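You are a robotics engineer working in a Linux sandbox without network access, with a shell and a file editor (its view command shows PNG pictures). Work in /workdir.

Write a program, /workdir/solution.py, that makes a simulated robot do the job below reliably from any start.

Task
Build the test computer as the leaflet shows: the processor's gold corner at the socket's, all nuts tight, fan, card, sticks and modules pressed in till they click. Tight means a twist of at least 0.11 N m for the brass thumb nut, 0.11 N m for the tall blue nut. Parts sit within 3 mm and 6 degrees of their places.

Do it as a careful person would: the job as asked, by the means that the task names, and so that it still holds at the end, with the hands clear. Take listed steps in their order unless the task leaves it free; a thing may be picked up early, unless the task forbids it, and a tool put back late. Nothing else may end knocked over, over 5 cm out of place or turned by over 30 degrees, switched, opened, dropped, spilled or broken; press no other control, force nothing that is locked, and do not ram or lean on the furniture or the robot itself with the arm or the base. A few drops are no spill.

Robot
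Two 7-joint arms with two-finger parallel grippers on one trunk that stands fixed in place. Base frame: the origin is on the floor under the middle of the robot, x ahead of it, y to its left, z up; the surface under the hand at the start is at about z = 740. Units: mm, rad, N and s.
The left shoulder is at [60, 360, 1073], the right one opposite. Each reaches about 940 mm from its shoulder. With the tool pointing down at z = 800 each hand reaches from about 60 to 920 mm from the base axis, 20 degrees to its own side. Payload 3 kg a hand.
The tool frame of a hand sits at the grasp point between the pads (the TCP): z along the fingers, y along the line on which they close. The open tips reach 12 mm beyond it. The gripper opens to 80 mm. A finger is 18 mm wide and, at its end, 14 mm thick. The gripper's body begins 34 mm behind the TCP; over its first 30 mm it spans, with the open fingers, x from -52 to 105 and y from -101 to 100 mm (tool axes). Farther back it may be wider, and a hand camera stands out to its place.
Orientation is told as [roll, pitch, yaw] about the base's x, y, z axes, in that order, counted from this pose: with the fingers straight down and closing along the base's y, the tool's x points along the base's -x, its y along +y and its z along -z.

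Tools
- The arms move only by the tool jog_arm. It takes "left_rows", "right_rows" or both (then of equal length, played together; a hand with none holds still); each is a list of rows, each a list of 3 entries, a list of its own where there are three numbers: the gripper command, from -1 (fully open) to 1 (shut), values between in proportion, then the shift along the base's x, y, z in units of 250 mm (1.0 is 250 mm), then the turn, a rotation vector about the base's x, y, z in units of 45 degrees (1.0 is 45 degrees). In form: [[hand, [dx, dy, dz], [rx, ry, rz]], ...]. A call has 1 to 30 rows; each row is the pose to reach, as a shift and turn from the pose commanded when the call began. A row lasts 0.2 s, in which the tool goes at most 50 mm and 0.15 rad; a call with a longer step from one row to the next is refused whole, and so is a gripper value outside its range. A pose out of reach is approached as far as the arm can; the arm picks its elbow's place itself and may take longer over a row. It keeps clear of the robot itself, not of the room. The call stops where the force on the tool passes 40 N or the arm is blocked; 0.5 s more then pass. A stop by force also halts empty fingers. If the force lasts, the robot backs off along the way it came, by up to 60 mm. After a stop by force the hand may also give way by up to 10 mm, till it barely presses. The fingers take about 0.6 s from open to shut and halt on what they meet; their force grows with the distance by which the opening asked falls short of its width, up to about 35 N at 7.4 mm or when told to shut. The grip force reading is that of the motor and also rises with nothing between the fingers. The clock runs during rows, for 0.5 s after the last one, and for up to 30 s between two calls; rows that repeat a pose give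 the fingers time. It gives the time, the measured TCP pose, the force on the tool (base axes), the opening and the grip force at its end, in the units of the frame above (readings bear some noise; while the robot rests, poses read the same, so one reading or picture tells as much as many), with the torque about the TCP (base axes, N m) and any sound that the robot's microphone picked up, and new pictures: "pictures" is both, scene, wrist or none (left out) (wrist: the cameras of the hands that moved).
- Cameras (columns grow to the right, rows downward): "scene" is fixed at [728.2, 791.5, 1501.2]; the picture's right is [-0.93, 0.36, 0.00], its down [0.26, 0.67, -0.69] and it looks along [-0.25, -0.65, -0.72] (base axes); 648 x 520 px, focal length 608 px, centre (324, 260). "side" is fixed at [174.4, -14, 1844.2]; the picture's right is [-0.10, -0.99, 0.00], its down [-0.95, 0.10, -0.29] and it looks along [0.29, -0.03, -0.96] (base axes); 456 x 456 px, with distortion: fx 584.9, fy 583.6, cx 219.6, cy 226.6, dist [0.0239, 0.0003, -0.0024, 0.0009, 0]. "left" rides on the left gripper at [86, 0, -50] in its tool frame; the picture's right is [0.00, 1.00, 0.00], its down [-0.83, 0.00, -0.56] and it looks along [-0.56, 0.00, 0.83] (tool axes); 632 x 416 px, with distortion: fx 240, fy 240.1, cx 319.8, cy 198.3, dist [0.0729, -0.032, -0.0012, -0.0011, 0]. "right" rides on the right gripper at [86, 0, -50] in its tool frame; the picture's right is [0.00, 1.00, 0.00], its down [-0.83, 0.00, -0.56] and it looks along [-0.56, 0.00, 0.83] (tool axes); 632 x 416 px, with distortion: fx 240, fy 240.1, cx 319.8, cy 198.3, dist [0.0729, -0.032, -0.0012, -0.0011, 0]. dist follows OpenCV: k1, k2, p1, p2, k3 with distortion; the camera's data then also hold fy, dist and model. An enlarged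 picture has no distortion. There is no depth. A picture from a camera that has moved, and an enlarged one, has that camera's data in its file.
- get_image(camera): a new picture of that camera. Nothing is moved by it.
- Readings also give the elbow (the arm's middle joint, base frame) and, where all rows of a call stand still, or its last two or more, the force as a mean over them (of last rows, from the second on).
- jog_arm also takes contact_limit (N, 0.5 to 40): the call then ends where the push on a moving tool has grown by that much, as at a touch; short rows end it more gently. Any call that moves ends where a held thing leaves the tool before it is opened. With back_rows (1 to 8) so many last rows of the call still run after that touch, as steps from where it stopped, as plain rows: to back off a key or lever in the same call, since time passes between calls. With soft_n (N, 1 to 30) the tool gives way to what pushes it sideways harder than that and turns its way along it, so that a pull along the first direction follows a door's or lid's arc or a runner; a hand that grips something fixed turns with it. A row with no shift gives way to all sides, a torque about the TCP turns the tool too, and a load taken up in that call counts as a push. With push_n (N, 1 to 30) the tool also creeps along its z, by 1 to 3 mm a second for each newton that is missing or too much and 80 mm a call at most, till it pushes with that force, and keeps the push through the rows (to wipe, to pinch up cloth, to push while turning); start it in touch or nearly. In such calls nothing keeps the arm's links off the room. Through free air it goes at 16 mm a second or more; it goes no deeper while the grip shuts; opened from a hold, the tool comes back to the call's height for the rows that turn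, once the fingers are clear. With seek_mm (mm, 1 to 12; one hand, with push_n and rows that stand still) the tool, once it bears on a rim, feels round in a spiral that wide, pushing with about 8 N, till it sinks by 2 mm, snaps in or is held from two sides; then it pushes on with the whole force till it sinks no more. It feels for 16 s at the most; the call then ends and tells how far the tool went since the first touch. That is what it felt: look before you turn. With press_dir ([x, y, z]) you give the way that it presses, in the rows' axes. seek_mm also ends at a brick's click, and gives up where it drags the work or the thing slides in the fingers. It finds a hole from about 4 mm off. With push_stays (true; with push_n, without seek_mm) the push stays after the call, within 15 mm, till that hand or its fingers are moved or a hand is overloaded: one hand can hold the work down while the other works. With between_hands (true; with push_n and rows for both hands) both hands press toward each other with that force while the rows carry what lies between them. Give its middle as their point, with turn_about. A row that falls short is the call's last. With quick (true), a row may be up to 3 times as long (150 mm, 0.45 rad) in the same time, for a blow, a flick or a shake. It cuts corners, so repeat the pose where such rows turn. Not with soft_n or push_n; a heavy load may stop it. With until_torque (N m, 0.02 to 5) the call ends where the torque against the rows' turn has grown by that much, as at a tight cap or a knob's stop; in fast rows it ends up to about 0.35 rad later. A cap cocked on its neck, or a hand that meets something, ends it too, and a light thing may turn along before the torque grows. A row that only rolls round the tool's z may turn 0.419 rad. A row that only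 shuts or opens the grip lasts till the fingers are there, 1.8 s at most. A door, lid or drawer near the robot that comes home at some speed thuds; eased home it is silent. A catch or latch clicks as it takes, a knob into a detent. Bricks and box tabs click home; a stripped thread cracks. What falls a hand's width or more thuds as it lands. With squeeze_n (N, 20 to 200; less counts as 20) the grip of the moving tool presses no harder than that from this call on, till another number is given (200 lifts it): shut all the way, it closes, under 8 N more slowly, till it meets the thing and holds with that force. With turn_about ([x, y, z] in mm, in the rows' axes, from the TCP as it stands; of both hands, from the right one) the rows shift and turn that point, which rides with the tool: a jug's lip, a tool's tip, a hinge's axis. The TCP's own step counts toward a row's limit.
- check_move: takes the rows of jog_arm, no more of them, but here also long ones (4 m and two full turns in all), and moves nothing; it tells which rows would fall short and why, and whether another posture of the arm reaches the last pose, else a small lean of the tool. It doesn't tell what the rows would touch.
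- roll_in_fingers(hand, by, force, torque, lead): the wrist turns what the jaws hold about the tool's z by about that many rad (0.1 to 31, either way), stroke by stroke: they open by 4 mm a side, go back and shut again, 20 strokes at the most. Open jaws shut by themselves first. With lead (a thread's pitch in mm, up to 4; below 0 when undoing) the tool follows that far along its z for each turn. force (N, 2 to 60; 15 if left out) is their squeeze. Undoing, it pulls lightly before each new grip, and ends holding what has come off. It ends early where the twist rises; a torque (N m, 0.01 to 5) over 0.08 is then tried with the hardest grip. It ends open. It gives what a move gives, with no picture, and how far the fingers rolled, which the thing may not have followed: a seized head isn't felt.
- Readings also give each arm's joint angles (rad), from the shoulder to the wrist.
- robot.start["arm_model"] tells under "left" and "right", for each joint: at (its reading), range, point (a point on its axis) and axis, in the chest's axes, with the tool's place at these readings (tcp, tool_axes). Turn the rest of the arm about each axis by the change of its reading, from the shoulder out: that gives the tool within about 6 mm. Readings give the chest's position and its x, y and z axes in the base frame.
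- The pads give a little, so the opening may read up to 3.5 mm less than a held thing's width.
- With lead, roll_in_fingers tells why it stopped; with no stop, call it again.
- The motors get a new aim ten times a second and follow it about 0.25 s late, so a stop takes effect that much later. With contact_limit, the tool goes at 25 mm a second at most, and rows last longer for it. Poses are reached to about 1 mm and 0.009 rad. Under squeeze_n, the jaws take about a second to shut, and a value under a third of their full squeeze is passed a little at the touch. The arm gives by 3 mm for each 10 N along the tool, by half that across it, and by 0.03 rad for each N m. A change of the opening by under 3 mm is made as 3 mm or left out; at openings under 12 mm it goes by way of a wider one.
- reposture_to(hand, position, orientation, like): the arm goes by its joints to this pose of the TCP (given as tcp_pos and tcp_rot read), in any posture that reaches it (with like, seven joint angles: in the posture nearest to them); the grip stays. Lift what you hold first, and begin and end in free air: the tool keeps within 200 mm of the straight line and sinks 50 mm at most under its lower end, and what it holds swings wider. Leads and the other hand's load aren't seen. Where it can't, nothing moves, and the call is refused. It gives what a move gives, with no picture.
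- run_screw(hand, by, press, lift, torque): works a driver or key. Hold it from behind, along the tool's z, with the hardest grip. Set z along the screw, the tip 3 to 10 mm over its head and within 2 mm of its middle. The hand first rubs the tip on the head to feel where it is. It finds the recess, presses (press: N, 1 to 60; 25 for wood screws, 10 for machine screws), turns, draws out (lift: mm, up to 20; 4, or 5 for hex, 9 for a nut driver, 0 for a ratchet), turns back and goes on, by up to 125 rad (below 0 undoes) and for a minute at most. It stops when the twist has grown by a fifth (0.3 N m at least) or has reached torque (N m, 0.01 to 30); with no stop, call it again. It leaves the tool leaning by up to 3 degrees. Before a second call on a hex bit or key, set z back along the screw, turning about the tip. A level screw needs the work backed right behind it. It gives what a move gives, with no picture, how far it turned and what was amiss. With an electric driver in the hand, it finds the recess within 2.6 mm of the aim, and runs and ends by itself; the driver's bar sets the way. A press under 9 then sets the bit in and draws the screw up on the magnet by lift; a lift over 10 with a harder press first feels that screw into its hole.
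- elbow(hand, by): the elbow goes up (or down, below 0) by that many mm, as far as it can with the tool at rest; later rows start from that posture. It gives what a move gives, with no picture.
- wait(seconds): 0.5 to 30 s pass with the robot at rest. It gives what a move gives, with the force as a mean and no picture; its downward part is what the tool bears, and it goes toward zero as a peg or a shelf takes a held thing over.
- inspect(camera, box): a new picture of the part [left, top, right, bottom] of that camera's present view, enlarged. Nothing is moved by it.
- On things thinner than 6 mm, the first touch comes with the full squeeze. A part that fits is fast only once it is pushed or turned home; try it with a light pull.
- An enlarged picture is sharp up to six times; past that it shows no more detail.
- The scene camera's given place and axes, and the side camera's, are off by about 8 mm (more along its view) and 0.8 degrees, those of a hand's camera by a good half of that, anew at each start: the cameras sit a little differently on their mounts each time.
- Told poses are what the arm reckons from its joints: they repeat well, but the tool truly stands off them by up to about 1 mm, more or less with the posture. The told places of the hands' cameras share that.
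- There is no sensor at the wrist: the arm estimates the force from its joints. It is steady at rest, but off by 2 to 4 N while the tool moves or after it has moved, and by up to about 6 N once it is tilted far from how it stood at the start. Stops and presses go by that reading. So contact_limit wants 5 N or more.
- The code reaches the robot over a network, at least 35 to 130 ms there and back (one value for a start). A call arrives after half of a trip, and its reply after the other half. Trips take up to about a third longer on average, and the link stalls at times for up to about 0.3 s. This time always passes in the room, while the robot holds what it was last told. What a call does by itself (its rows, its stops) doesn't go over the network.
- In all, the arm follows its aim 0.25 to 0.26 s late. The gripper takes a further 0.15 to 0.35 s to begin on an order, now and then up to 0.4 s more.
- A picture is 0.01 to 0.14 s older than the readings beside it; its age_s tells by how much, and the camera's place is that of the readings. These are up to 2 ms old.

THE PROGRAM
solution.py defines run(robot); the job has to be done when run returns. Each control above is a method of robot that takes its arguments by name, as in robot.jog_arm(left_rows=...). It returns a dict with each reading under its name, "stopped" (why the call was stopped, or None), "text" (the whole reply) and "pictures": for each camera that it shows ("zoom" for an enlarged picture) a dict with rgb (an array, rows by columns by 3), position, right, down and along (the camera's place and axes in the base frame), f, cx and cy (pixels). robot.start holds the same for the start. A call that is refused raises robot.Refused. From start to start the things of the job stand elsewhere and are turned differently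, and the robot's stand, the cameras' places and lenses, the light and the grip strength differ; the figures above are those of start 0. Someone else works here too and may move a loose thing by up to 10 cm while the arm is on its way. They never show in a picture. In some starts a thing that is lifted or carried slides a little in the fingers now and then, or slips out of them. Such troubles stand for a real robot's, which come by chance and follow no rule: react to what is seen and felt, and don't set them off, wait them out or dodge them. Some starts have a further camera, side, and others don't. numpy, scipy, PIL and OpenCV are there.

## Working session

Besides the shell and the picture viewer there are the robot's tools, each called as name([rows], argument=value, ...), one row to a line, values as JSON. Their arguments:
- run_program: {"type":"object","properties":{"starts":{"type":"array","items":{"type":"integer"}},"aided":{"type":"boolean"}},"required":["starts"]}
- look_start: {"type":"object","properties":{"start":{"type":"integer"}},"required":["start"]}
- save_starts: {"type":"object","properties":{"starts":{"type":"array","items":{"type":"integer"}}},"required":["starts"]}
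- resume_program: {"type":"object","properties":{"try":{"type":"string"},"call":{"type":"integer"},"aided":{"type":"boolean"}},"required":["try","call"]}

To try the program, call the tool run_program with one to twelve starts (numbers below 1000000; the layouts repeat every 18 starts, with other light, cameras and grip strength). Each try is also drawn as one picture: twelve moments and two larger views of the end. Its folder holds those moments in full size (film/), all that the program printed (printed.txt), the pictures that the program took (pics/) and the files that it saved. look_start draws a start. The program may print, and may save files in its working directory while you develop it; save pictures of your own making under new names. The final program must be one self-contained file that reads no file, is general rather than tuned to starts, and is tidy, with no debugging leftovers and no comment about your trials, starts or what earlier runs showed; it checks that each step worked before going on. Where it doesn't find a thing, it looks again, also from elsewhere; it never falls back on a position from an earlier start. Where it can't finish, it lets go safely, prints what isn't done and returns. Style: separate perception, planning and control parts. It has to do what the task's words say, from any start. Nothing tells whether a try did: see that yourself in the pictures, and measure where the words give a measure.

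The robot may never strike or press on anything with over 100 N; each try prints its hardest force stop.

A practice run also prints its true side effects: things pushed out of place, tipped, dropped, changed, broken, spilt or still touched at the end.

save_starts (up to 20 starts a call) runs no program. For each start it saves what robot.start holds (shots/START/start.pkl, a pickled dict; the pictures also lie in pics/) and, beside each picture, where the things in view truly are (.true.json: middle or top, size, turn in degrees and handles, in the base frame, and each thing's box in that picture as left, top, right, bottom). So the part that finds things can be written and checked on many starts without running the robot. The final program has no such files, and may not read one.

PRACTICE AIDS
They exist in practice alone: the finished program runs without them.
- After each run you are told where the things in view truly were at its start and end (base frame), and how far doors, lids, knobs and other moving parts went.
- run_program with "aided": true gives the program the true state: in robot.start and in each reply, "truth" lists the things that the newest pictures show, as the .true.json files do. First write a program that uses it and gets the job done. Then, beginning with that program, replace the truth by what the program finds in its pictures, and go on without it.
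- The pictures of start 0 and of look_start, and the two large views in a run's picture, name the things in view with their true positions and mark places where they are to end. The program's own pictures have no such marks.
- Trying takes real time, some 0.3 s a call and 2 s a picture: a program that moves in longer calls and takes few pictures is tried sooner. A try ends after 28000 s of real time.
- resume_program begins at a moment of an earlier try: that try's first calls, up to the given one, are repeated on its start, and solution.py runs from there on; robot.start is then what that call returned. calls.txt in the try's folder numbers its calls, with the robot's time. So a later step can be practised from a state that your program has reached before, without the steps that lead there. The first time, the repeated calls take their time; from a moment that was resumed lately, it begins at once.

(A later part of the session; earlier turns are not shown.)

```bash
cd /workdir; cat src/44_plan.py src/50_hand.py
```

```text
# ---------------------------------------------------------------------------
# Planning: holds, transfers, routes and viewpoints
# ---------------------------------------------------------------------------

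MOST_LEAN = 52.0
LOOK_BACK = 65.0
EASY = 24.0
ELBOW_ROOM = 115.0

Stance = namedtuple('Stance', 'cost side tool part', defaults=(None, None, None))
Transfer = namedtuple('Transfer', 'cost thing hold pick put place', defaults=(None,) * 5)
Sweep = namedtuple('Sweep', 'cost side hold first last', defaults=(None,) * 4)
Passage = namedtuple('Passage', 'stops posture onward', defaults=(None, ()))
NO_STANCE, NO_TRANSFER = Stance(np.inf), Transfer(np.inf)


def cheapest(options, default):
    return min(options, key=lambda option: option.cost, default=default)


def lean_of(tools):
    return np.degrees(np.arccos(np.clip(-tools[..., 2, 2], -1, 1)))


def lean_cost(tools):
    return np.where(lean_of(tools) <= MOST_LEAN, (lean_of(tools) / 15) ** 2, np.inf)[()]


class Hold:
    """A way to hold a part: tool is the tool's pose in the part's axes."""

    def __init__(self, kind, pinch, tool, cost):
        self.kind, self.pinch, self.tool, self.cost = kind, pinch, tool, cost
        self.opening = pinch.width + pinch.play
        self.fingers = finger_skin(pinch.width, self.opening)

    def fits(self):
        """Whether the hand keeps off the rest of the part."""
        skin = carry(inverse(self.tool), self.kind.skin)
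        return (all(solid.distance(skin).min() > 4 for solid in HAND_BODY)
                and all(solid.distance(skin).min() > 0 for solid in finger_solids(self.opening)))


@functools.cache
def holds_of(kind):
    holds = []
    for rank, pinch in enumerate(kind.pinches):
        for sign, pitch, short in itertools.product((1, -1), range(-180, 180, 4), np.arange(0, pinch.slack + 0.1, 1.5)):
            across = turn(x=90 * sign) if pinch.axis[2] else turn(z=heading(sign * pinch.axis) - 90)
            tool = shift(*pinch.spot) @ across @ tool_pose((0, 0, 0), 0, pitch) @ shift(z=-short)
            holds.append(Hold(kind, pinch, tool, min(rank, 1) + 0.2 * short))
    return holds, np.array([hold.tool for hold in holds]), np.array([hold.cost for hold in holds])


def holds_for(kind, *poses):
    """The holds that serve a part in all of these poses, with their costs, the best first."""
    holds, tools, costs = holds_of(kind)
    costs = costs + sum(lean_cost(pose @ tools) for pose in poses)
    return [(costs[index], holds[index]) for index in np.argsort(costs, kind='stable') if costs[index] < np.inf]


def alike(kind, pose):
    """The poses that a part could just as well be said to have."""
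    return [pose @ turn(z=yaw) for yaw in kind.turns] if abs(pose[2, 2]) > 0.9 else [pose]


def lookout(tool):
    """From where the hand's camera has a good view of what the tool is to reach."""
    return shift(z=LOOK_BACK) @ tool


class Setting:
    """The bench without the parts to be moved, and with any places filled: where could a hand stand?"""

    def __init__(self, planner, without, filled):
        self.planner, self.scene, self.arms = planner, planner.scene, planner.arms
        parts = [(thing.kind, thing.pose) for thing in self.scene.things if thing not in without]
        parts += [(place.kind, self.scene.pose_of(place)) for place in filled]
        solids = [solid.moved(pose) for kind, pose in parts for solid in kind.bodies]
        self.relief = Relief(self.scene.corner, solids, planner.fixed.heights)
        self.stances = {}

    def tool_cost(self, side, tool, fingers, limit=np.inf):
        """What speaks against a pose, its lean apart; not worked out beyond the limit."""
        arm = self.arms[side]
        if not arm.may_reach(tool):
            return np.inf
        cost = (arm.twist(tool) / 110) ** 2 + (max(0.0, -arm.sign * tool[1, 3] - 60) / 70) ** 2
        cost += self.planner.shunning(side, tool)
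        for term in (lambda: self.relief.crowding(tool, fingers), lambda: self.planner.strain(side, tool)):
            cost = cost + term() if cost < limit else np.inf
        return cost

    def stance(self, side, hold, poses):
        """The best way for a hand to have this hold on a part in one of these poses."""
        key = side, hold, poses[0].tobytes()
        if key not in self.stances:
            arm, best = self.arms[side], NO_STANCE
            for pose in sorted(poses, key=lambda pose: abs(arm.twist(pose @ hold.tool))):
                tool = pose @ hold.tool
                cost = self.tool_cost(side, tool, hold.fingers, best.cost)
                if cost < best.cost and self.planner.strain(side, lookout(tool)) < np.inf:
                    best = Stance(cost, side, tool, pose)
            self.stances[key] = best
        return self.stances[key]

    def transfer(self, thing, start, goal, place=None, limit=np.inf):
        """The best way to take a part at one pose and to let it go at another."""
        starts, goals = alike(thing.kind, start), alike(thing.kind, goal)
        best = Transfer(limit)
        for (cost, hold), side in itertools.product(holds_for(thing.kind, start, goal), self.arms):
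            cost += 0.5 * (side != self.planner.busy_side)
            if cost < best.cost and hold.fits:
                put = self.stance(side, hold, goals)
                pick = self.stance(side, hold, starts) if cost + put.cost < best.cost else NO_STANCE
                if cost + pick.cost + put.cost < best.cost:
                    best = Transfer(cost + pick.cost + put.cost, thing, hold, pick, put, place)
        return best if best.thing else NO_TRANSFER

    def sides_for(self, kind, pose, *others, limit=np.inf):
        """The hands that could have a part in this pose, with a hold that would serve other poses too."""
        poses, holds = alike(kind, pose), holds_for(kind, pose, *others)
        return [side for side in self.arms if any(
            hold.fits and cost + self.stance(side, hold, poses).cost < limit for cost, hold in holds if cost < limit)]

    def gaps(self):
        """For each cell, the distance to the nearest that is not known to be bare bench."""
        bare = np.zeros(self.relief.heights.shape, np.uint8)
        bare[self.relief.cells(self.scene.spots[self.scene.seen])] = 1
        bare = cv2.dilate(bare, np.ones((17, 17), np.uint8)) & (self.relief.heights < TABLE + 0.5)
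        return cv2.distanceTransform(bare, cv2.DIST_L2, 5)

    def free_poses(self, thing, wish):
        """Poses on the bare bench that a part could take, the best first; wish gives a place's cost."""
        kind, spots = thing.kind, self.scene.spots[self.scene.seen]
        lying = [rest for rest in kind.rests if abs(rest[2, 2]) < 0.9]
        options, wishes = [], [wish(spot) for spot in spots]
        for rest in lying if kind in TOPPLING else kind.rests:
            change = 0 if rest[2, 2] > 0.9 else 1 + angle_between(rest[2, :3], thing.pose[2, :3]) / 10
            for yaw in range(0, 360 // len(kind.turns) if abs(rest[2, 2]) > 0.9 else 360, 30):
                pose = turn(z=yaw) @ rest
                outline = carry(pose, kind.skin[::len(kind.skin) // 500 + 1])
                gaps = self.gaps[self.relief.cells(spots[:, None] + outline)].min(1)
                options += [(change + max(0.0, 60 - gap) / 8 + cost, shift(*spot[:2], TABLE) @ pose)
                            for spot, gap, cost in zip(spots, gaps, wishes) if gap > 6]
        chosen = {}
        for _, pose in sorted(options, key=lambda option: option[0]):
            near = chosen.setdefault(pose[:3, :3].tobytes(), [])
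            if all(length(other - pose[:2, 3]) > 50 for other in near):
                near.append(pose[:2, 3])
                yield pose

    def detour(self, thing, goal, wish, later=None):
        """A transfer to a free spot from which the part can go on to its goal, if it has one.

        later is the setting in which it will go on, where that is not this one.
        """
        kind, later = thing.kind, later or self
        takers = self.sides_for(kind, thing.pose)
        givers = takers if goal is None else later.sides_for(kind, goal, thing.pose) or later.sides_for(kind, goal)

        def cost_of(spot):
            return wish(spot) + sum(min(max(0.0, length(spot[:2] - self.arms[side].points[0, :2]) - 620) / 15
                                        for side in sides) for sides in (takers, givers))

        found = []
        for rank, pose in enumerate(itertools.islice(later.free_poses(thing, cost_of), 600 * bool(takers and givers))):
            limit = cheapest(found, NO_TRANSFER).cost - 0.03 * rank
            second = Transfer(0.0) if goal is None else later.transfer(thing, pose, goal, limit=limit)
            first = self.transfer(thing, thing.pose, pose, limit=limit - second.cost) if second.cost < limit else second
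            if first.thing:
                found.append(first._replace(cost=first.cost + second.cost + 0.03 * rank))
            if found and 0.03 * rank > 0.1 * found[-1].cost:
                break
        return cheapest(found, NO_TRANSFER)

    def sweep(self, nut):
        """The widest turn that a hand can give a nut on its stud, in yaws of the tool."""
        seat, best = shift(*self.scene.pose_of(nut.place)[:3, 3] - UP), Sweep(np.inf)
        for (base, hold), (side, arm) in itertools.product(holds_for(nut.kind, seat), self.arms.items()):
            base += lean_of(hold.tool) / 2 + (side != self.planner.busy_side)
            if base + 5 < best.cost and hold.tool[1, 1] > 0.5 and lean_of(hold.tool) < 17:
                yaws = heading(arm.wrist(seat @ hold.tool)) - 45 * arm.sign + np.arange(150, -151, -10)
                costs = [self.tool_cost(side, seat @ turn(z=yaw) @ hold.tool, hold.fingers) for yaw in yaws]
                for first, last in itertools.combinations(range(len(yaws)), 2):
                    span = yaws[first] - yaws[last]
                    cost = base + max(costs[first:last + 1]) + 900 / span
                    if 35 < span < 185 and cost < best.cost:
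                        best = Sweep(cost, side, hold, yaws[first], yaws[last])
        return best

    def best_tool(self, options, fingers):
        """The best of some poses, each with a cost of its own, for either hand."""
        best = NO_STANCE
        for (cost, tool), side in itertools.product(sorted(options, key=lambda option: option[0]), self.arms):
            cost += 0.5 * (side != self.planner.busy_side)
            cost += self.tool_cost(side, tool, fingers, best.cost - cost)
            best = Stance(cost, side, tool) if cost < best.cost else best
        return best

    def crowning(self, thing):
        """How shut fingers can bear on a part in its place."""
        spot, yaw = thing.kind.crown
        seat = self.scene.pose_of(thing.place)
        tools = [seat @ tool_pose(spot, yaw + half, pitch) @ shift(z=-FINGER_TIP)
                 for half in (0, 180) for pitch in range(-20, 21, 5)]
        return self.best_tool([(lean_cost(tool), tool) for tool in tools], finger_skin(0.0))

    def vantage(self, target, distance, yaw=0.0, pitch=22.0):
        """From where a hand's camera looks at a point, as nearly as may be with this yaw and pitch."""
        options = []
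        for swing, tip in itertools.product(range(-180, 180, 30), (-30, -20, -10, 0, 10)):
            camera = tool_pose((0, 0, 0), yaw + swing, pitch + tip) @ CAMERA_MOUNT
            tool = tool_pose(target - distance * camera[:3, 2] - camera[:3, 3], yaw + swing, pitch + tip)
            options.append((abs(swing) / 12 + abs(tip) / 4, tool))
        return self.best_tool(options, finger_skin(OPEN))

    def route(self, side, start, end, points):
        """The stops of a move: up as far as the points on the tool need it, across and down.

        It may bend away from the leaflet and the walls.
        """
        routes, (x, y) = [], self.scene.tray[:2, 3]
        for rear, right in itertools.product((np.inf, x - 30), (-np.inf, y - 60)):
            bends = [placed(pose, (min(pose[0, 3], rear), max(pose[1, 3], right), pose[2, 3]))
                     for pose in (start, end) if pose[0, 3] > rear or pose[1, 3] < right]
            if bends or not routes:
                routes.append(self.route_through(side, [start, *bends, end], points))
        return min(routes, key=lambda route: route[0])[1]

    def route_through(self, side, corners, points):
        """The cost and the stops of a route that passes over these poses."""
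        start, end = corners[0], corners[-1]
        poses = [start] + [pose for leg in zip(corners, corners[1:]) for pose in self.arms[side].way(*leg, 15)]
        shapes = [carry(pose, points) for pose in poses]
        floor = TABLE + 70 * (length((end - start)[:2, 3]) > 120)
        level = max(pose[2, 3] + max(18 - self.relief.headroom(shape, 11), floor - shape[:, 2].min())
                    for pose, shape in zip(poses, shapes))
        rooms = [self.relief.wall_room(shape) for shape in shapes]
        squeeze = max(0.0, min(25, rooms[0], rooms[-1]) - min(rooms))
        stops = [at_height(pose, max(level, pose[2, 3])) for pose in corners]
        stops = stops[:1] * 2 * int(level > start[2, 3]) + stops[1:] + [stops[-1], end] * int(level > end[2, 3])
        return level + 30 * len(corners) + 30 * squeeze, [start] + stops

    def passage(self, side, joints, start, end, points, loaded):
        """A route. Where the arm would fare badly on it, or its posture has drifted, it leads to a
        roomy spot first, where the arm takes a fresh posture, and onward from there."""
        arm, rate = self.arms[side], functools.partial(self.planner.roughness, side)
        stops, posture = self.route(side, start, end, points), arm.posture(end)
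        roughness, ending = rate(joints, stops)
        drifted = abs(ending[2]) > abs(posture[2]) + (1.2 if loaded else 0.6)
        near = length((end - start)[:2, 3]) < 40 and length(turn_between(start, end)) < 15
        if near or (roughness < 1 and not drifted):
            return Passage(stops)
        hub = min(self.scene.tray[0, 3] - 30, 600), -30 + 130 * arm.sign, 1010
        inward = [self.route(side, start, placed(pose, hub), points) for pose in (arm.levelled(start), start)]
        inward = min(inward, key=lambda stops: max(0.9, rate(joints, stops)[0]))
        onward = [self.route(side, placed(pose, hub), end, points) for pose in (arm.levelled(end), end)]
        postures = [arm.posture(onward[0][0]), rate(posture, onward[1][::-1])[1]]
        rates = [max(0.9, rate(*option)[0]) for option in zip(postures, onward)]
        if max(rate(joints, inward)[0], min(rates)) > max(1.0, roughness):
            return Passage(stops)
        return Passage(inward, postures[np.argmin(rates)], onward[np.argmin(rates)])


class Planner:
    """Chooses the next transfer, and remembers the poses that did not work out."""

    def __init__(self, scene, arms):
        self.scene, self.arms = scene, arms
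        self.fixed = Relief(scene.corner, scene.fixtures)
        self.busy_side = 'right'
        self.shunned = []

    def setting(self, *without, filled=()):
        return Setting(self, without, filled)

    def elbow_cost(self, elbow_y):
        room = elbow_y - self.scene.tray[1, 3] - BENCH_Y[0]
        return max(0.0, 170 - room) / 10 if room > ELBOW_ROOM else np.inf

    def strain(self, side, tool):
        cost, elbow_y = self.arms[side].strain(tool)
        return cost + self.elbow_cost(elbow_y)

    def roughness(self, side, joints, stops):
        """How badly the arm would fare on a move, where below 1 is well; and its joints at the end."""
        arm = self.arms[side]
        track = arm.follow(joints, stops)
        frames = [arm.forward(joints) for joints in track]
        spare = arm.spare(track).min(0)
        faults = [(0.45 - spare[[0, 1, 2, 4]].min()) / 0.1, (0.3 - spare.min()) / 0.12,
                  np.abs(np.diff(track, axis=0)).max() / 0.35, length((frames[-1][0] - stops[-1])[:3, 3]) / 3,
                  min(self.elbow_cost(min(frame[1][3, 1] for frame in frames)) / 4.5, 9.0)]
        return max(faults), track[-1]

    def shunning(self, side, tool):
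        return 6.0 * sum(side == other.side and length((tool - other.tool)[:3, 3]) < 15
                         and np.abs(tool - other.tool)[:3, :3].max() < 0.3 for other in self.shunned)

    def goal(self, place):
        """The pose in which a part may be let go at the latest."""
        return shift(z=place.inside - 2) @ self.scene.pose_of(place)

    def delivery(self, places):
        """The transfer of a loose part to one of these places, or else one that leads up to it."""
        place = max(places, key=lambda place: min(length(self.goal(place)[:3, 3] - arm.points[0])
                                                  for arm in self.arms.values()))
        goal = self.goal(place)
        settings = {thing: self.setting(thing) for thing in self.scene.loose(place.kind)}
        best = NO_TRANSFER
        for thing, setting in settings.items():
            best = cheapest([best, setting.transfer(thing, thing.pose, goal, place, best.cost)], best)
        if best.cost > 36:
            for thing, setting in settings.items():
                relay = setting.detour(thing, goal, lambda spot: (length(spot - thing.middle) + length(spot - goal[:3, 3])) / 200)
                best = cheapest([best, relay._replace(cost=relay.cost + 14)], best)
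        return best

    def forestalling(self):
        """A transfer that moves a part which the growing build would put out of reach."""
        for number, places in enumerate(STEPS):
            filled = [place for earlier in STEPS[:number] for place in earlier if not self.scene.at(place)]
            for thing in self.scene.loose(places[0].kind) if BOARD_PLACE in filled else ():
                later = self.setting(thing, *self.scene.of(BOARD), filled=filled)
                if not later.sides_for(thing.kind, thing.pose, limit=EASY):
                    now = self.setting(thing)
                    transfer = now.detour(thing, self.goal(places[0]), lambda spot: length(spot - thing.middle) / 200,
                                          self.setting(thing, filled=filled))
                    if transfer.thing and transfer.pick.cost < EASY / 2:
                        return transfer
        return NO_TRANSFER

    def clearing(self, thing):
        """A transfer that takes a neighbour out of the way to a part."""
        others = [other for other in self.scene.loose() if other is not thing
                  and length(other.middle - thing.middle) < 125 + other.kind.radius]
        others.sort(key=lambda other: (not self.setting(thing, other).sides_for(thing.kind, thing.pose),
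                                       length(other.middle - thing.middle) - other.kind.radius))
        transfers = (self.removal(other, thing.middle) for other in others
                     if other.kind not in TOPPLING or abs(other.pose[2, 2]) < 0.9)
        return next((transfer for transfer in transfers if transfer.thing), NO_TRANSFER)

    def removal(self, thing, avoided):
        """A transfer that takes a part well away from a point."""
        clear = 150 + thing.kind.radius
        return self.setting(thing).detour(
            thing, None, lambda spot: max(0.0, clear - length(spot - avoided)) / 12 + length(spot - thing.middle) / 200)


# ---------------------------------------------------------------------------
# Control: one hand and its camera
# ---------------------------------------------------------------------------

class Link:
    """The connection to the robot, with its newest readings and a count of the clicks it has heard."""

    def __init__(self, robot):
        self.robot = robot
        self.readings = dict(robot.start)
        self.clicks = 0

    def call(self, control, **arguments):
        try:
            reply = getattr(self.robot, control)(**arguments)
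        except self.robot.Refused as refusal:
            raise Trouble(f'{control} was refused: {refusal}') from refusal
        self.readings.update(reply)
        self.clicks += any('heard' in line and ('snap' in line or 'click' in line) for line in reply['text'].split('\n'))
        return reply


class Hand:
    """Moves one hand, works its fingers and takes its pictures."""

    def __init__(self, link, side):
        self.link, self.side = link, side
        self.arm = Arm(link.robot.start, side)
        self.opening = OPEN
        self.aim = self.pose
        self.swaying = False
        self.mount = CAMERA_MOUNT
        self.balance = np.ones(3)
        self.lens = link.robot.start['pictures'].get(side) or link.call('get_image', camera=side)['pictures'][side]

    def reading(self, name):
        return np.array(self.link.readings[f'{self.side}_{name}'], float)

    @property
    def pose(self):
        pose = shift(*self.reading('tcp_pos'))
        pose[:3, :3] = Rotation.from_euler('xyz', self.reading('tcp_rot')).as_matrix()
        return pose @ DOWNWARD

    @property
    def position(self):
        return self.reading('tcp_pos')

    @property
    def width(self):
        return float(self.reading('grip_width'))

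    @property
    def joints(self):
        return self.reading('joint angles')

    def jog(self, poses, openings=None, trim=0.0, **options):
        """Pass through these poses in one call, and keep track of what the arm now aims at.

        trim is the share of the miss at the end that later moves make up for.
        """
        openings = openings or [self.opening] * len(poses)
        self.opening, self.swaying = openings[-1], True
        rows = [[float(1 - opening / 40), ((pose[:3, 3] - self.aim[:3, 3]) / 250).tolist(),
                 (turn_between(self.aim, pose) / 45).tolist()] for pose, opening in zip(poses, openings)]
        reply = self.link.call('jog_arm', **{f'{self.side}_rows': rows}, pictures='none', **options)
        wanted, miss = poses[-1], self.position - poses[-1][:3, 3]
        yielded = reply['stopped'] or {'push_n', 'soft_n'} & set(options)
        if yielded or length(miss) > 3:
            self.aim = self.pose
        else:
            self.aim = placed(turn(*trim * turn_between(wanted, self.pose)) @ wanted, wanted[:3, 3] + trim * miss)
        return reply

    def go(self, *targets, step=40.0, **options):
        """Move straight from one target to the next; gives the last reply."""
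        stops = [self.aim, *targets]
        poses = [pose for start, end in zip(stops, stops[1:]) for pose in self.arm.way(start, end, step)]
        while True:
            reply = self.jog(poses[:28], trim=0.25, **options)
            if reply['stopped'] or len(poses) <= 28:
                return reply
            poses = self.arm.way(self.aim, poses[28], step) + poses[29:]

    def take_posture(self, pose, joints):
        angles = Rotation.from_matrix((pose @ DOWNWARD)[:3, :3]).as_euler('xyz')
        self.link.call('reposture_to', hand=self.side, position=pose[:3, 3].tolist(), orientation=angles.tolist(),
                       like=np.asarray(joints).tolist())
        self.aim, self.swaying = self.pose, True

    def set_fingers(self, opening, **options):
        self.opening = float(np.clip(opening, 0, OPEN))
        return self.jog([self.aim] * 3, **options)

    def settle(self):
        if self.swaying:
            self.link.call('wait', seconds=0.6)
            self.swaying = False

    def snap(self, points=None):
        """A picture enlarged about these points, or else the camera's whole view."""
        self.settle()
        rows, columns = self.lens['rgb'].shape[:2]
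        frame = np.array([0, 0, columns, rows])
        if points is not None:
            pixels = View(self.lens, self.pose @ self.mount).project(points)
            low, high = np.clip(pixels.min(0), 0, frame[2:]), np.clip(pixels.max(0), 0, frame[2:])
            half = frame[2:] / 2 * np.clip(((high - low) / frame[2:]).max(), 1 / 6, 1)
            middle = np.clip((low + high) / 2, half, frame[2:] - half)
            frame = np.r_[middle - half, middle + half]
        reply = self.link.call('inspect', camera=self.side, box=[int(round(value)) for value in frame])
        return reply['pictures']['zoom']

    def view(self, points=None, load=None):
        """A view in the base frame; load is what the hand holds, as solids and their pose in the tool."""
        self.settle()
        blockers = [(finger_solids(self.width) + HAND_BODY[:1], self.pose)]
        if load:
            blockers.append((load[0], self.pose @ load[1]))
        return View(self.snap(points), self.pose @ self.mount, self.balance, blockers)

    def calibrate(self):
        """Find where the camera sits on the hand, from pictures of the fingers."""
        sights = []
        for opening, sides in ((14, (0,)), (OPEN, (-1, 1))):
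            self.set_fingers(opening)
            self.settle()
            for side in sides:
                middle = np.array([0, side * (self.width / 2 + 10), -4])
                picture = self.snap(carry(self.pose, middle + [(0, -42, 0), (0, 42, 0)]))
                sights.append((View(picture, CAMERA_MOUNT), finger_seams(self.width)))
        self.mount, self.balance, score = fit_camera(sights)
        return score
```

```bash
cd /workdir; cat src/52_eyes.py src/54_handling.py
```

```text
# ---------------------------------------------------------------------------
# Control: looking and measuring
# ---------------------------------------------------------------------------

def find_again(hand, scene, thing):
    """Measure a loose part closely; False if it is not where it was."""
    kind = thing.kind
    view = hand.view(surroundings(kind, thing.pose, 14)).behind(scene.blockers([thing]))
    tilts = 3 * (kind is BOARD)
    merit, pose = judge(view, kind, thing.pose, loose_doubt(kind, thing.pose, 4, 4, tilts))
    merit, pose = judge(view, kind, pose, loose_doubt(kind, pose, 1, 1, tilts / 3))
    if merit > STILL_THERE:
        thing.pose = pose
    return merit > STILL_THERE


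def measure_build(hand, scene, place=None, load=None):
    """Measure where the build stands, most closely about a place; False if it is not about where it was."""
    base = scene.base
    solids, enough = base.kind.solids, BOARD_FITS if base.kind is BOARD else STILL_THERE

    def view_of(points):
        view = hand.view(points, load and (load.thing.kind.bodies, load.pose))
        return view.behind(scene.blockers([base, load and load.thing]))

    views = [view_of(surroundings(base.kind, base.pose, 10))]
    fits = [fit_shape([(views[0], solids)], base.pose, (reach, reach, 0, 0, 0, 1 + reach / 4), rounds=4)
            for reach in (4, 14, 35)]
    pose, score = max(fits, key=lambda fit: fit[1] - length((fit[0] - base.pose)[:2, 3]) / 300)
    if score < enough:
        return False
    scene.move_build(pose)
    if place is not None:
        views.append(view_of(carry(scene.pose_of(place), [(x, y, 0) for x in (-30, 30) for y in (-45, 45)])))
    scene.move_build(fit_shape([(view, solids) for view in views], pose, (1.5, 1.5, 0, 0, 0, 0.5), rounds=2)[0])
    return True


def find_build(hand, scene):
    """Look for the build all round where it was; False if it is not to be seen."""
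    base = scene.base
    view = hand.view()
    for x, y in sorted(itertools.product((0, -60, 60), (0, -60, 60, -110, 110)), key=length):
        pose, score = fit_shape([(view, base.kind.solids)], shift(x, y) @ base.pose, (35, 35, 0, 0, 0, 15), rounds=4)
        if score > BOARD_FITS:
            scene.move_build(pose)
            return True
    return False


def measure_seated(hand, scene, thing, highest):
    """The score of a part in its place and its pose there, up to so high above its seat."""
    kind, seat = thing.kind, scene.pose_of(thing.place)
    seat = min(alike(kind, seat), key=lambda pose: length(turn_between(pose, thing.pose)))
    points = np.vstack([surroundings(kind, shift(z=height) @ seat, 8) for height in (0, highest)])
    view = hand.view(points).behind(scene.blockers([thing]))

    def fit(pose, doubt):
        return refit([view], kind.against_board, pose, level_frame(kind, pose), doubt, most=350)

    fits = [fit(shift(z=height) @ seat, (0.3, 0.3, 3, 0, 0, 0)) for height in np.arange(0, highest + 1, 5)]
    pose, score = fit(max(fits, key=lambda fit: fit[1])[0], (1.5, 1.5, 0, 1.5, 1.5, 0 if kind.round else 3))
    return score, pose


class Load:
    """A part in a hand: pose is its pose in the tool's axes, kept up by looking at it."""

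    def __init__(self, hand, thing, hold, pose):
        self.hand, self.thing, self.hold, self.width = hand, thing, hold, hand.width
        self.origin = thing.pose
        self.pose = self.centred(inverse(hand.pose) @ pose)
        self.taken = self.pose
        self.first_sight, self.first_score = self.sight(self.pose, 2)

    def centred(self, pose):
        """The pose as the pads leave it: midway between them and square to them."""
        spot, axis = carry(pose, self.hold.pinch.spot), pose[:3, :3] @ self.hold.pinch.axis
        squaring = np.eye(4) if self.thing.kind is BOARD else aligning(axis, (0, np.sign(axis[1]), 0))
        return shift(spot[0], 0, spot[2]) @ squaring @ shift(*-spot) @ pose

    def sight(self, guess, doubt):
        """The pose that the camera sees, free to have slid and turned between the pads."""
        kind, tool = self.thing.kind, self.hand.pose
        view = self.hand.view(surroundings(kind, tool @ self.taken, 8))
        swivel = 0.5 * doubt * (kind is BOARD)
        pose, _ = refit([view], kind.against_board, tool @ guess, tool, (doubt, 0, doubt, swivel, 1.5 * doubt, swivel))
        pose, score = refit([view], kind.against_board, pose, tool, (1, 0.4, 1, 0.4, 1.5, 0.4), rounds=2)
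        return inverse(tool) @ pose, score

    @property
    def held(self):
        return self.hand.opening == 0 and self.hand.width > max(2.0, self.width - 4)

    def update(self):
        """Take account of any sliding since the part was taken; gives how far that changes its pose."""
        seen, score = self.sight(self.pose @ inverse(self.taken) @ self.first_sight, 5)
        slide = seen @ inverse(self.first_sight)
        before = self.pose
        if score > 0.6 * self.first_score:
            self.pose = self.centred(slide @ self.taken) if self.apart(slide @ self.taken, self.taken) > 1.2 else self.taken
        return self.apart(before, self.pose)

    def apart(self, first, second):
        corners = self.thing.kind.corners
        return np.linalg.norm(carry(first, corners) - carry(second, corners), axis=1).max()


# ---------------------------------------------------------------------------
# Control: moving, taking and fitting parts
# ---------------------------------------------------------------------------

REST_POSES = {'left': tool_pose((620, 480, 1040)), 'right': tool_pose((620, -360, 1040))}
TOUCH_N, FEEL_N, PRESS_N = 6, 8, 30
THREAD_PITCH = 0.8
PRYING = 0.45


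class Handling:
    """What the hands can do with the parts."""

    def __init__(self, link, hands, scene):
        self.link, self.hands, self.scene = link, hands, scene
        self.planner = Planner(scene, {side: hand.arm for side, hand in hands.items()})

    # Moving and looking

    def travel(self, hand, target, load=None, opening=None):
        """Go to a pose over all that stands in the way; the other hand makes room first."""
        for other in self.hands.values():
            if other is not hand and length(other.position - REST_POSES[other.side][:3, 3]) > 20:
                self.follow_route(other, REST_POSES[other.side])
        self.planner.busy_side = hand.side
        self.follow_route(hand, target, load, opening)

    def follow_route(self, hand, target, load=None, opening=None):
        points = [body_skin()[::3], finger_skin(OPEN, 40.0, 0.0)[::3]]
        if load:
            points.append(carry(load.pose, load.thing.kind.skin))
        passage = self.planner.setting(load and load.thing).passage(
            hand.side, hand.joints, hand.aim, target, np.vstack(points), bool(load))
        rise, *stops = passage.stops[1:]
        if opening is not None:
            if length((rise - hand.aim)[:2, 3]) < 1 and length(turn_between(rise, hand.aim)) < 1:
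                self.move(hand, rise)
            hand.opening = opening
        self.move(hand, rise, *stops, load=load)
        if passage.onward:
            hand.take_posture(passage.onward[0], passage.posture)
            self.move(hand, *passage.onward, load=load)

    def move(self, hand, *targets, load=None, **options):
        """A move through free air, which has to arrive."""
        reply = hand.go(*targets, **options)
        if load and not load.held:
            raise Trouble(f'the {load.thing.kind.name} slipped out of the fingers')
        if length(hand.position - targets[-1][:3, 3]) > 4 or length(turn_between(hand.pose, targets[-1])) > 3:
            raise Trouble(f'the {hand.side} hand did not arrive: {reply["stopped"] or "out of reach"}')

    def look_at(self, target, distance, **wishes):
        """Bring a camera to bear on a point; gives its hand."""
        stance = self.planner.setting().vantage(np.asarray(target, float), distance, **wishes)
        if stance.side is None:
            raise Trouble('no camera gets to see that place')
        self.travel(self.hands[stance.side], stance.tool, opening=OPEN)
        return self.hands[stance.side]

    def look_around(self, hand):
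        self.scene.take_in(hand.view(), hand.view)

    def check_build(self, hand, place=None, load=None):
        if not measure_build(hand, self.scene, place, load):
            raise BuildMoved('the build is not where it was')

    # Taking and putting

    def carry_out(self, transfer):
        hand = self.hands[transfer.pick.side]
        if transfer.place is BOARD_PLACE:
            self.travel(hand, shift(-60, 0, 120) @ transfer.put.tool, opening=OPEN)
            self.check_build(hand)
        load = self.pick(hand, transfer)
        try:
            self.move(hand, shift(z=16) @ hand.aim, load=load, step=5)
            if transfer.place:
                self.seat(load, transfer.place, transfer.put.part)
            else:
                self.set_down(load, transfer.put.part)
        except Trouble:
            self.planner.shunned += [transfer.pick, transfer.put]
            self.put_back(load)
            raise

    def pick(self, hand, transfer):
        """Measure a part from close by and shut the fingers on it."""
        thing, hold, stance = transfer.thing, transfer.hold, transfer.pick
        relief = self.planner.setting().relief
        outlook = lookout(stance.tool)
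        self.planner.shunned.append(stance)
        self.travel(hand, shift(z=np.clip(8 - relief.sinking(outlook, hold.fingers, 4), 0, 40)) @ outlook,
                    opening=min(OPEN, hold.opening + 16))
        before = thing.pose
        if not find_again(hand, self.scene, thing):
            self.scene.things.remove(thing)
            self.look_around(hand)
            raise Trouble(f'the {thing.kind.name} is not where it was')
        pose = thing.pose @ inverse(before) @ stance.part
        tool = pose @ hold.tool
        blocked = -self.planner.setting(thing).relief.sinking(tool, hold.fingers, 0)
        if blocked > 1.5:
            raise Trouble(f'there is no room for the hand at the {thing.kind.name}')
        tool = shift(z=max(0.0, blocked)) @ tool
        hand.opening = hold.opening
        self.move(hand, shift(z=45) @ tool, *[shift(z=26) @ tool] * 2)
        hand.go(tool, step=5, contact_limit=10)
        if hand.position[2] - tool[2, 3] > 2.5:
            raise Trouble(f'the fingers met something at the {thing.kind.name}')
        hand.set_fingers(0)
        if not -3.5 < hand.width - hold.pinch.width < 1.5:
            hand.set_fingers(hold.opening)
            raise Trouble(f'the fingers did not get the {thing.kind.name}')
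        self.planner.shunned.pop()
        return Load(hand, thing, hold, pose)

    def lower(self, load, goal, entry):
        """Bring a part down toward its goal till it touches; gives how far above that it is."""
        hand, tool = load.hand, goal @ inverse(load.pose)
        start = shift(z=entry + 4) @ tool
        sinking = self.planner.setting(load.thing).relief.sinking(start, load.hold.fingers)
        if sinking < -1:
            raise Trouble(f'there is no room to put the {load.thing.kind.name}')
        self.move(hand, start, start, load=load, step=20)
        hand.go(shift(z=-np.clip(sinking + 1.5, 0, entry + 6.5)) @ start, step=3, contact_limit=TOUCH_N)
        return self.height(load, goal)

    def height(self, load, goal):
        if not load.held:
            raise Trouble(f'the {load.thing.kind.name} slipped out of the fingers')
        return (load.hand.pose @ load.pose)[2, 3] - goal[2, 3]

    def let_go(self, load):
        hand = load.hand
        load.thing.pose = hand.pose @ load.pose
        hand.set_fingers(load.hold.opening)
        self.withdraw(hand)

    def withdraw(self, hand):
        """Up from the work, to where the camera sees it well."""
        work = hand.aim
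        self.move(hand, *[shift(z=28) @ work] * 2, lookout(work), step=14)

    def set_down(self, load, goal, entry=4.0):
        """Put a part on the bench, or back into its holder."""
        self.travel(load.hand, shift(z=entry + 25) @ goal @ inverse(load.pose), load)
        load.update()
        if self.lower(load, goal, entry) > 6:
            raise Trouble(f'the {load.thing.kind.name} met something on its way down')
        self.let_go(load)
        load.thing.pose = at_height(load.thing.pose, goal[2, 3])
        if not find_again(load.hand, self.scene, load.thing):
            self.scene.things.remove(load.thing)
            self.look_around(load.hand)

    def put_back(self, load):
        """After a trouble: return the part to where it came from, or else forget where it is."""
        if load.held:
            try:
                self.set_down(load, load.origin, 12.0)
            except Trouble:
                if load.held:
                    load.hand.go(at_height(load.hand.aim, TABLE), step=5, contact_limit=TOUCH_N)
        if load.hand.opening == 0:
            load.hand.set_fingers(load.hold.opening)
            self.scene.things.remove(load.thing)
            self.scene.lost_at = load.hand.position

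    def seat(self, load, place, planned):
        """Bring a part onto its stud or into its slot, press it if it is held for that, and let go."""
        hand, thing, clicks = load.hand, load.thing, self.link.clicks
        spin = inverse(self.planner.goal(place)) @ planned
        hover = shift(z=place.entry + 32)
        self.travel(hand, hover @ self.scene.pose_of(place) @ spin @ inverse(load.pose), load)
        for _ in range(3):
            for _ in range(3):
                if load.update() > 3:
                    self.move(hand, hover @ self.scene.pose_of(place) @ spin @ inverse(load.pose), load=load)
                else:
                    break
            if place is not BOARD_PLACE:
                self.check_build(hand, place, load)
            goal = self.scene.pose_of(place) @ spin
            height = self.lower(load, goal, place.entry)
            presses = place.fixing == 'press' and length(load.hold.pinch.spot[:2]) < 5
            if self.link.clicks == clicks and (presses or height > place.inside):
                hand.jog([hand.aim] * 2, push_n=PRESS_N if presses else FEEL_N, seek_mm=3, press_dir=[0, 0, -1])
                height = self.height(load, goal)
            if height <= place.inside or self.link.clicks > clicks:
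                break
            self.move(hand, shift(z=12) @ hand.aim, hover @ goal @ inverse(load.pose), load=load, step=10)
        else:
            raise Trouble(f'the {thing.kind.name} does not go in')
        thing.place, thing.done = place, place.fixing == 'press' and self.link.clicks > clicks
        self.let_go(load)
        self.check_seated(hand, thing)

    def check_seated(self, hand, thing):
        """Look whether a part that was just let go is in its place; if not, it counts as loose again."""
        place = thing.place
        merit, pose = measure_seated(hand, self.scene, thing, place.entry + 4)
        off = inverse(self.scene.pose_of(place)) @ pose
        highest = place.entry if place.fixing else 2.5
        fits = merit > STILL_THERE and length(off[:2, 3]) < 2.5 and off[2, 3] < highest and angle_between(off[:3, 2], UP) < 5
        if fits or thing.done:
            thing.done = thing.done or not place.fixing
            thing.pose = pose if place is BOARD_PLACE or not thing.done else at_height(pose, pose[2, 3] - off[2, 3])
            return
        thing.place, thing.pose = None, pose
        if merit <= STILL_THERE:
            self.scene.things.remove(thing)
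            self.scene.lost_at = hand.position
        raise Trouble(f'the {thing.kind.name} is not in its place')

    # Making fast

    def press_home(self, thing):
        """Press a part that stands in its slot with shut fingers, till it clicks."""
        stance, clicks = self.planner.setting(thing).crowning(thing), self.link.clicks
        if stance.side is None:
            raise Trouble(f'no hand gets to press the {thing.kind.name}')
        hand, before = self.hands[stance.side], self.scene.base.pose
        self.planner.shunned.append(stance)
        self.travel(hand, shift(z=45) @ stance.tool, opening=0.0)
        self.check_build(hand, thing.place)
        tool = self.scene.base.pose @ inverse(before) @ stance.tool
        self.move(hand, *[shift(z=thing.place.entry + 6) @ tool] * 2, step=20)
        hand.go(shift(z=-2) @ tool, step=3, contact_limit=TOUCH_N)
        for _ in range(2):
            if self.link.clicks == clicks:
                hand.jog([hand.aim] * 8, push_n=PRESS_N, press_dir=[0, 0, -1])
        thing.done = self.link.clicks > clicks
        hand.go(shift(z=10) @ hand.aim, step=5)
        hand.opening = 40.0
        self.withdraw(hand)
        self.check_seated(hand, thing)
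        if not thing.done:
            raise Trouble(f'the {thing.kind.name} did not click')

    def screw_home(self, nut):
        """Turn a nut that sits on its stud, stroke by stroke, till it is tight."""
        sweep = self.planner.setting(nut).sweep(nut)
        if sweep.cost == np.inf:
            raise Trouble(f'no hand gets to turn the {nut.kind.name}')
        hand = self.hands[sweep.side]
        outlook = shift(z=LOOK_BACK - 10) @ Turning(hand, sweep, self.scene.pose_of(nut.place), 0.0).tool(sweep.first)
        self.travel(hand, outlook, opening=sweep.hold.opening)
        self.check_build(hand, nut.place)
        self.check_seated(hand, nut)
        turning = Turning(hand, sweep, self.scene.pose_of(nut.place), self.standing_out(nut))
        self.move(hand, *[shift(z=22) @ turning.tool(sweep.first)] * 2)
        hand.go(turning.tool(sweep.first), step=5, contact_limit=10)
        try:
            tight = turning.tighten()
        finally:
            hand.set_fingers(sweep.hold.opening)
        self.withdraw(hand)
        self.check_build(hand, nut.place)
        self.check_seated(hand, nut)
        if not tight or self.standing_out(nut) > 2.5:
            raise Trouble(f'the {nut.kind.name} is not tight')
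        nut.pose, nut.done = self.scene.pose_of(nut.place), True

    def standing_out(self, thing):
        return max(0.0, (thing.pose - self.scene.pose_of(thing.place))[2, 3])


class Turning:
    """A hand at work on a nut, which is thought to stand so high above its seat."""

    def __init__(self, hand, sweep, seat, height):
        self.hand, self.sweep, self.seat, self.height = hand, sweep, seat[:3, 3], height
        self.span = sweep.first - sweep.last

    def tool(self, yaw):
        return shift(*self.seat + self.height * UP) @ turn(z=yaw) @ self.sweep.hold.tool

    def arc(self, start, end):
        step = 22.5 if lean_of(self.sweep.hold.tool) < 0.5 else 8.0
        return np.linspace(start, end, int(np.ceil(abs(end - start) / step)) + 1)

    def regrip(self, yaw):
        """The rows that let go at this yaw, turn back and take the nut anew."""
        back = [(self.tool(yaw), self.sweep.hold.opening) for yaw in self.arc(yaw, self.sweep.first)]
        return back + [(back[-1][0], 0.0)]

    def play(self, rows):
        """Play rows that end with the fingers shut on the nut."""
        for start in range(0, len(rows), 30):
            stopped = self.hand.jog(*zip(*rows[start:start + 30]))['stopped']
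            if stopped:
                raise Trouble(f'the turning was stopped: {stopped}')
        if abs(self.hand.width - self.sweep.hold.pinch.width + 1) > 2.5:
            raise Trouble('the fingers lost the nut')

    def screw(self, turns):
        rows, yaws = [], self.arc(self.sweep.first, self.sweep.last)
        for _ in range(int(round(turns * 360 / self.span))):
            for yaw in yaws[1:]:
                self.height = max(0.0, self.height - THREAD_PITCH * (yaws[0] - yaws[1]) / 360)
                rows.append((self.tool(yaw), 0.0))
            rows += self.regrip(yaws[-1])
        self.play(rows)

    def slips(self):
        """Whether the nut stands against the full grip, so that its corners pry the pads apart."""
        widths, yaws = [self.hand.width], self.sweep.first - np.arange(8, 41, 8)
        for yaw in yaws:
            self.play([(self.tool(yaw), 0.0)])
            widths.append(self.hand.width)
        self.play(self.regrip(yaws[-1]))
        return (widths - np.minimum.accumulate(widths)).max() > PRYING

    def tighten(self):
        self.play([(self.hand.aim, 0.0)] * 2)
        self.screw(self.height / THREAD_PITCH)
        for _ in range(8):
            if self.slips():
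                return True
            self.screw(0.75)
        return False
```

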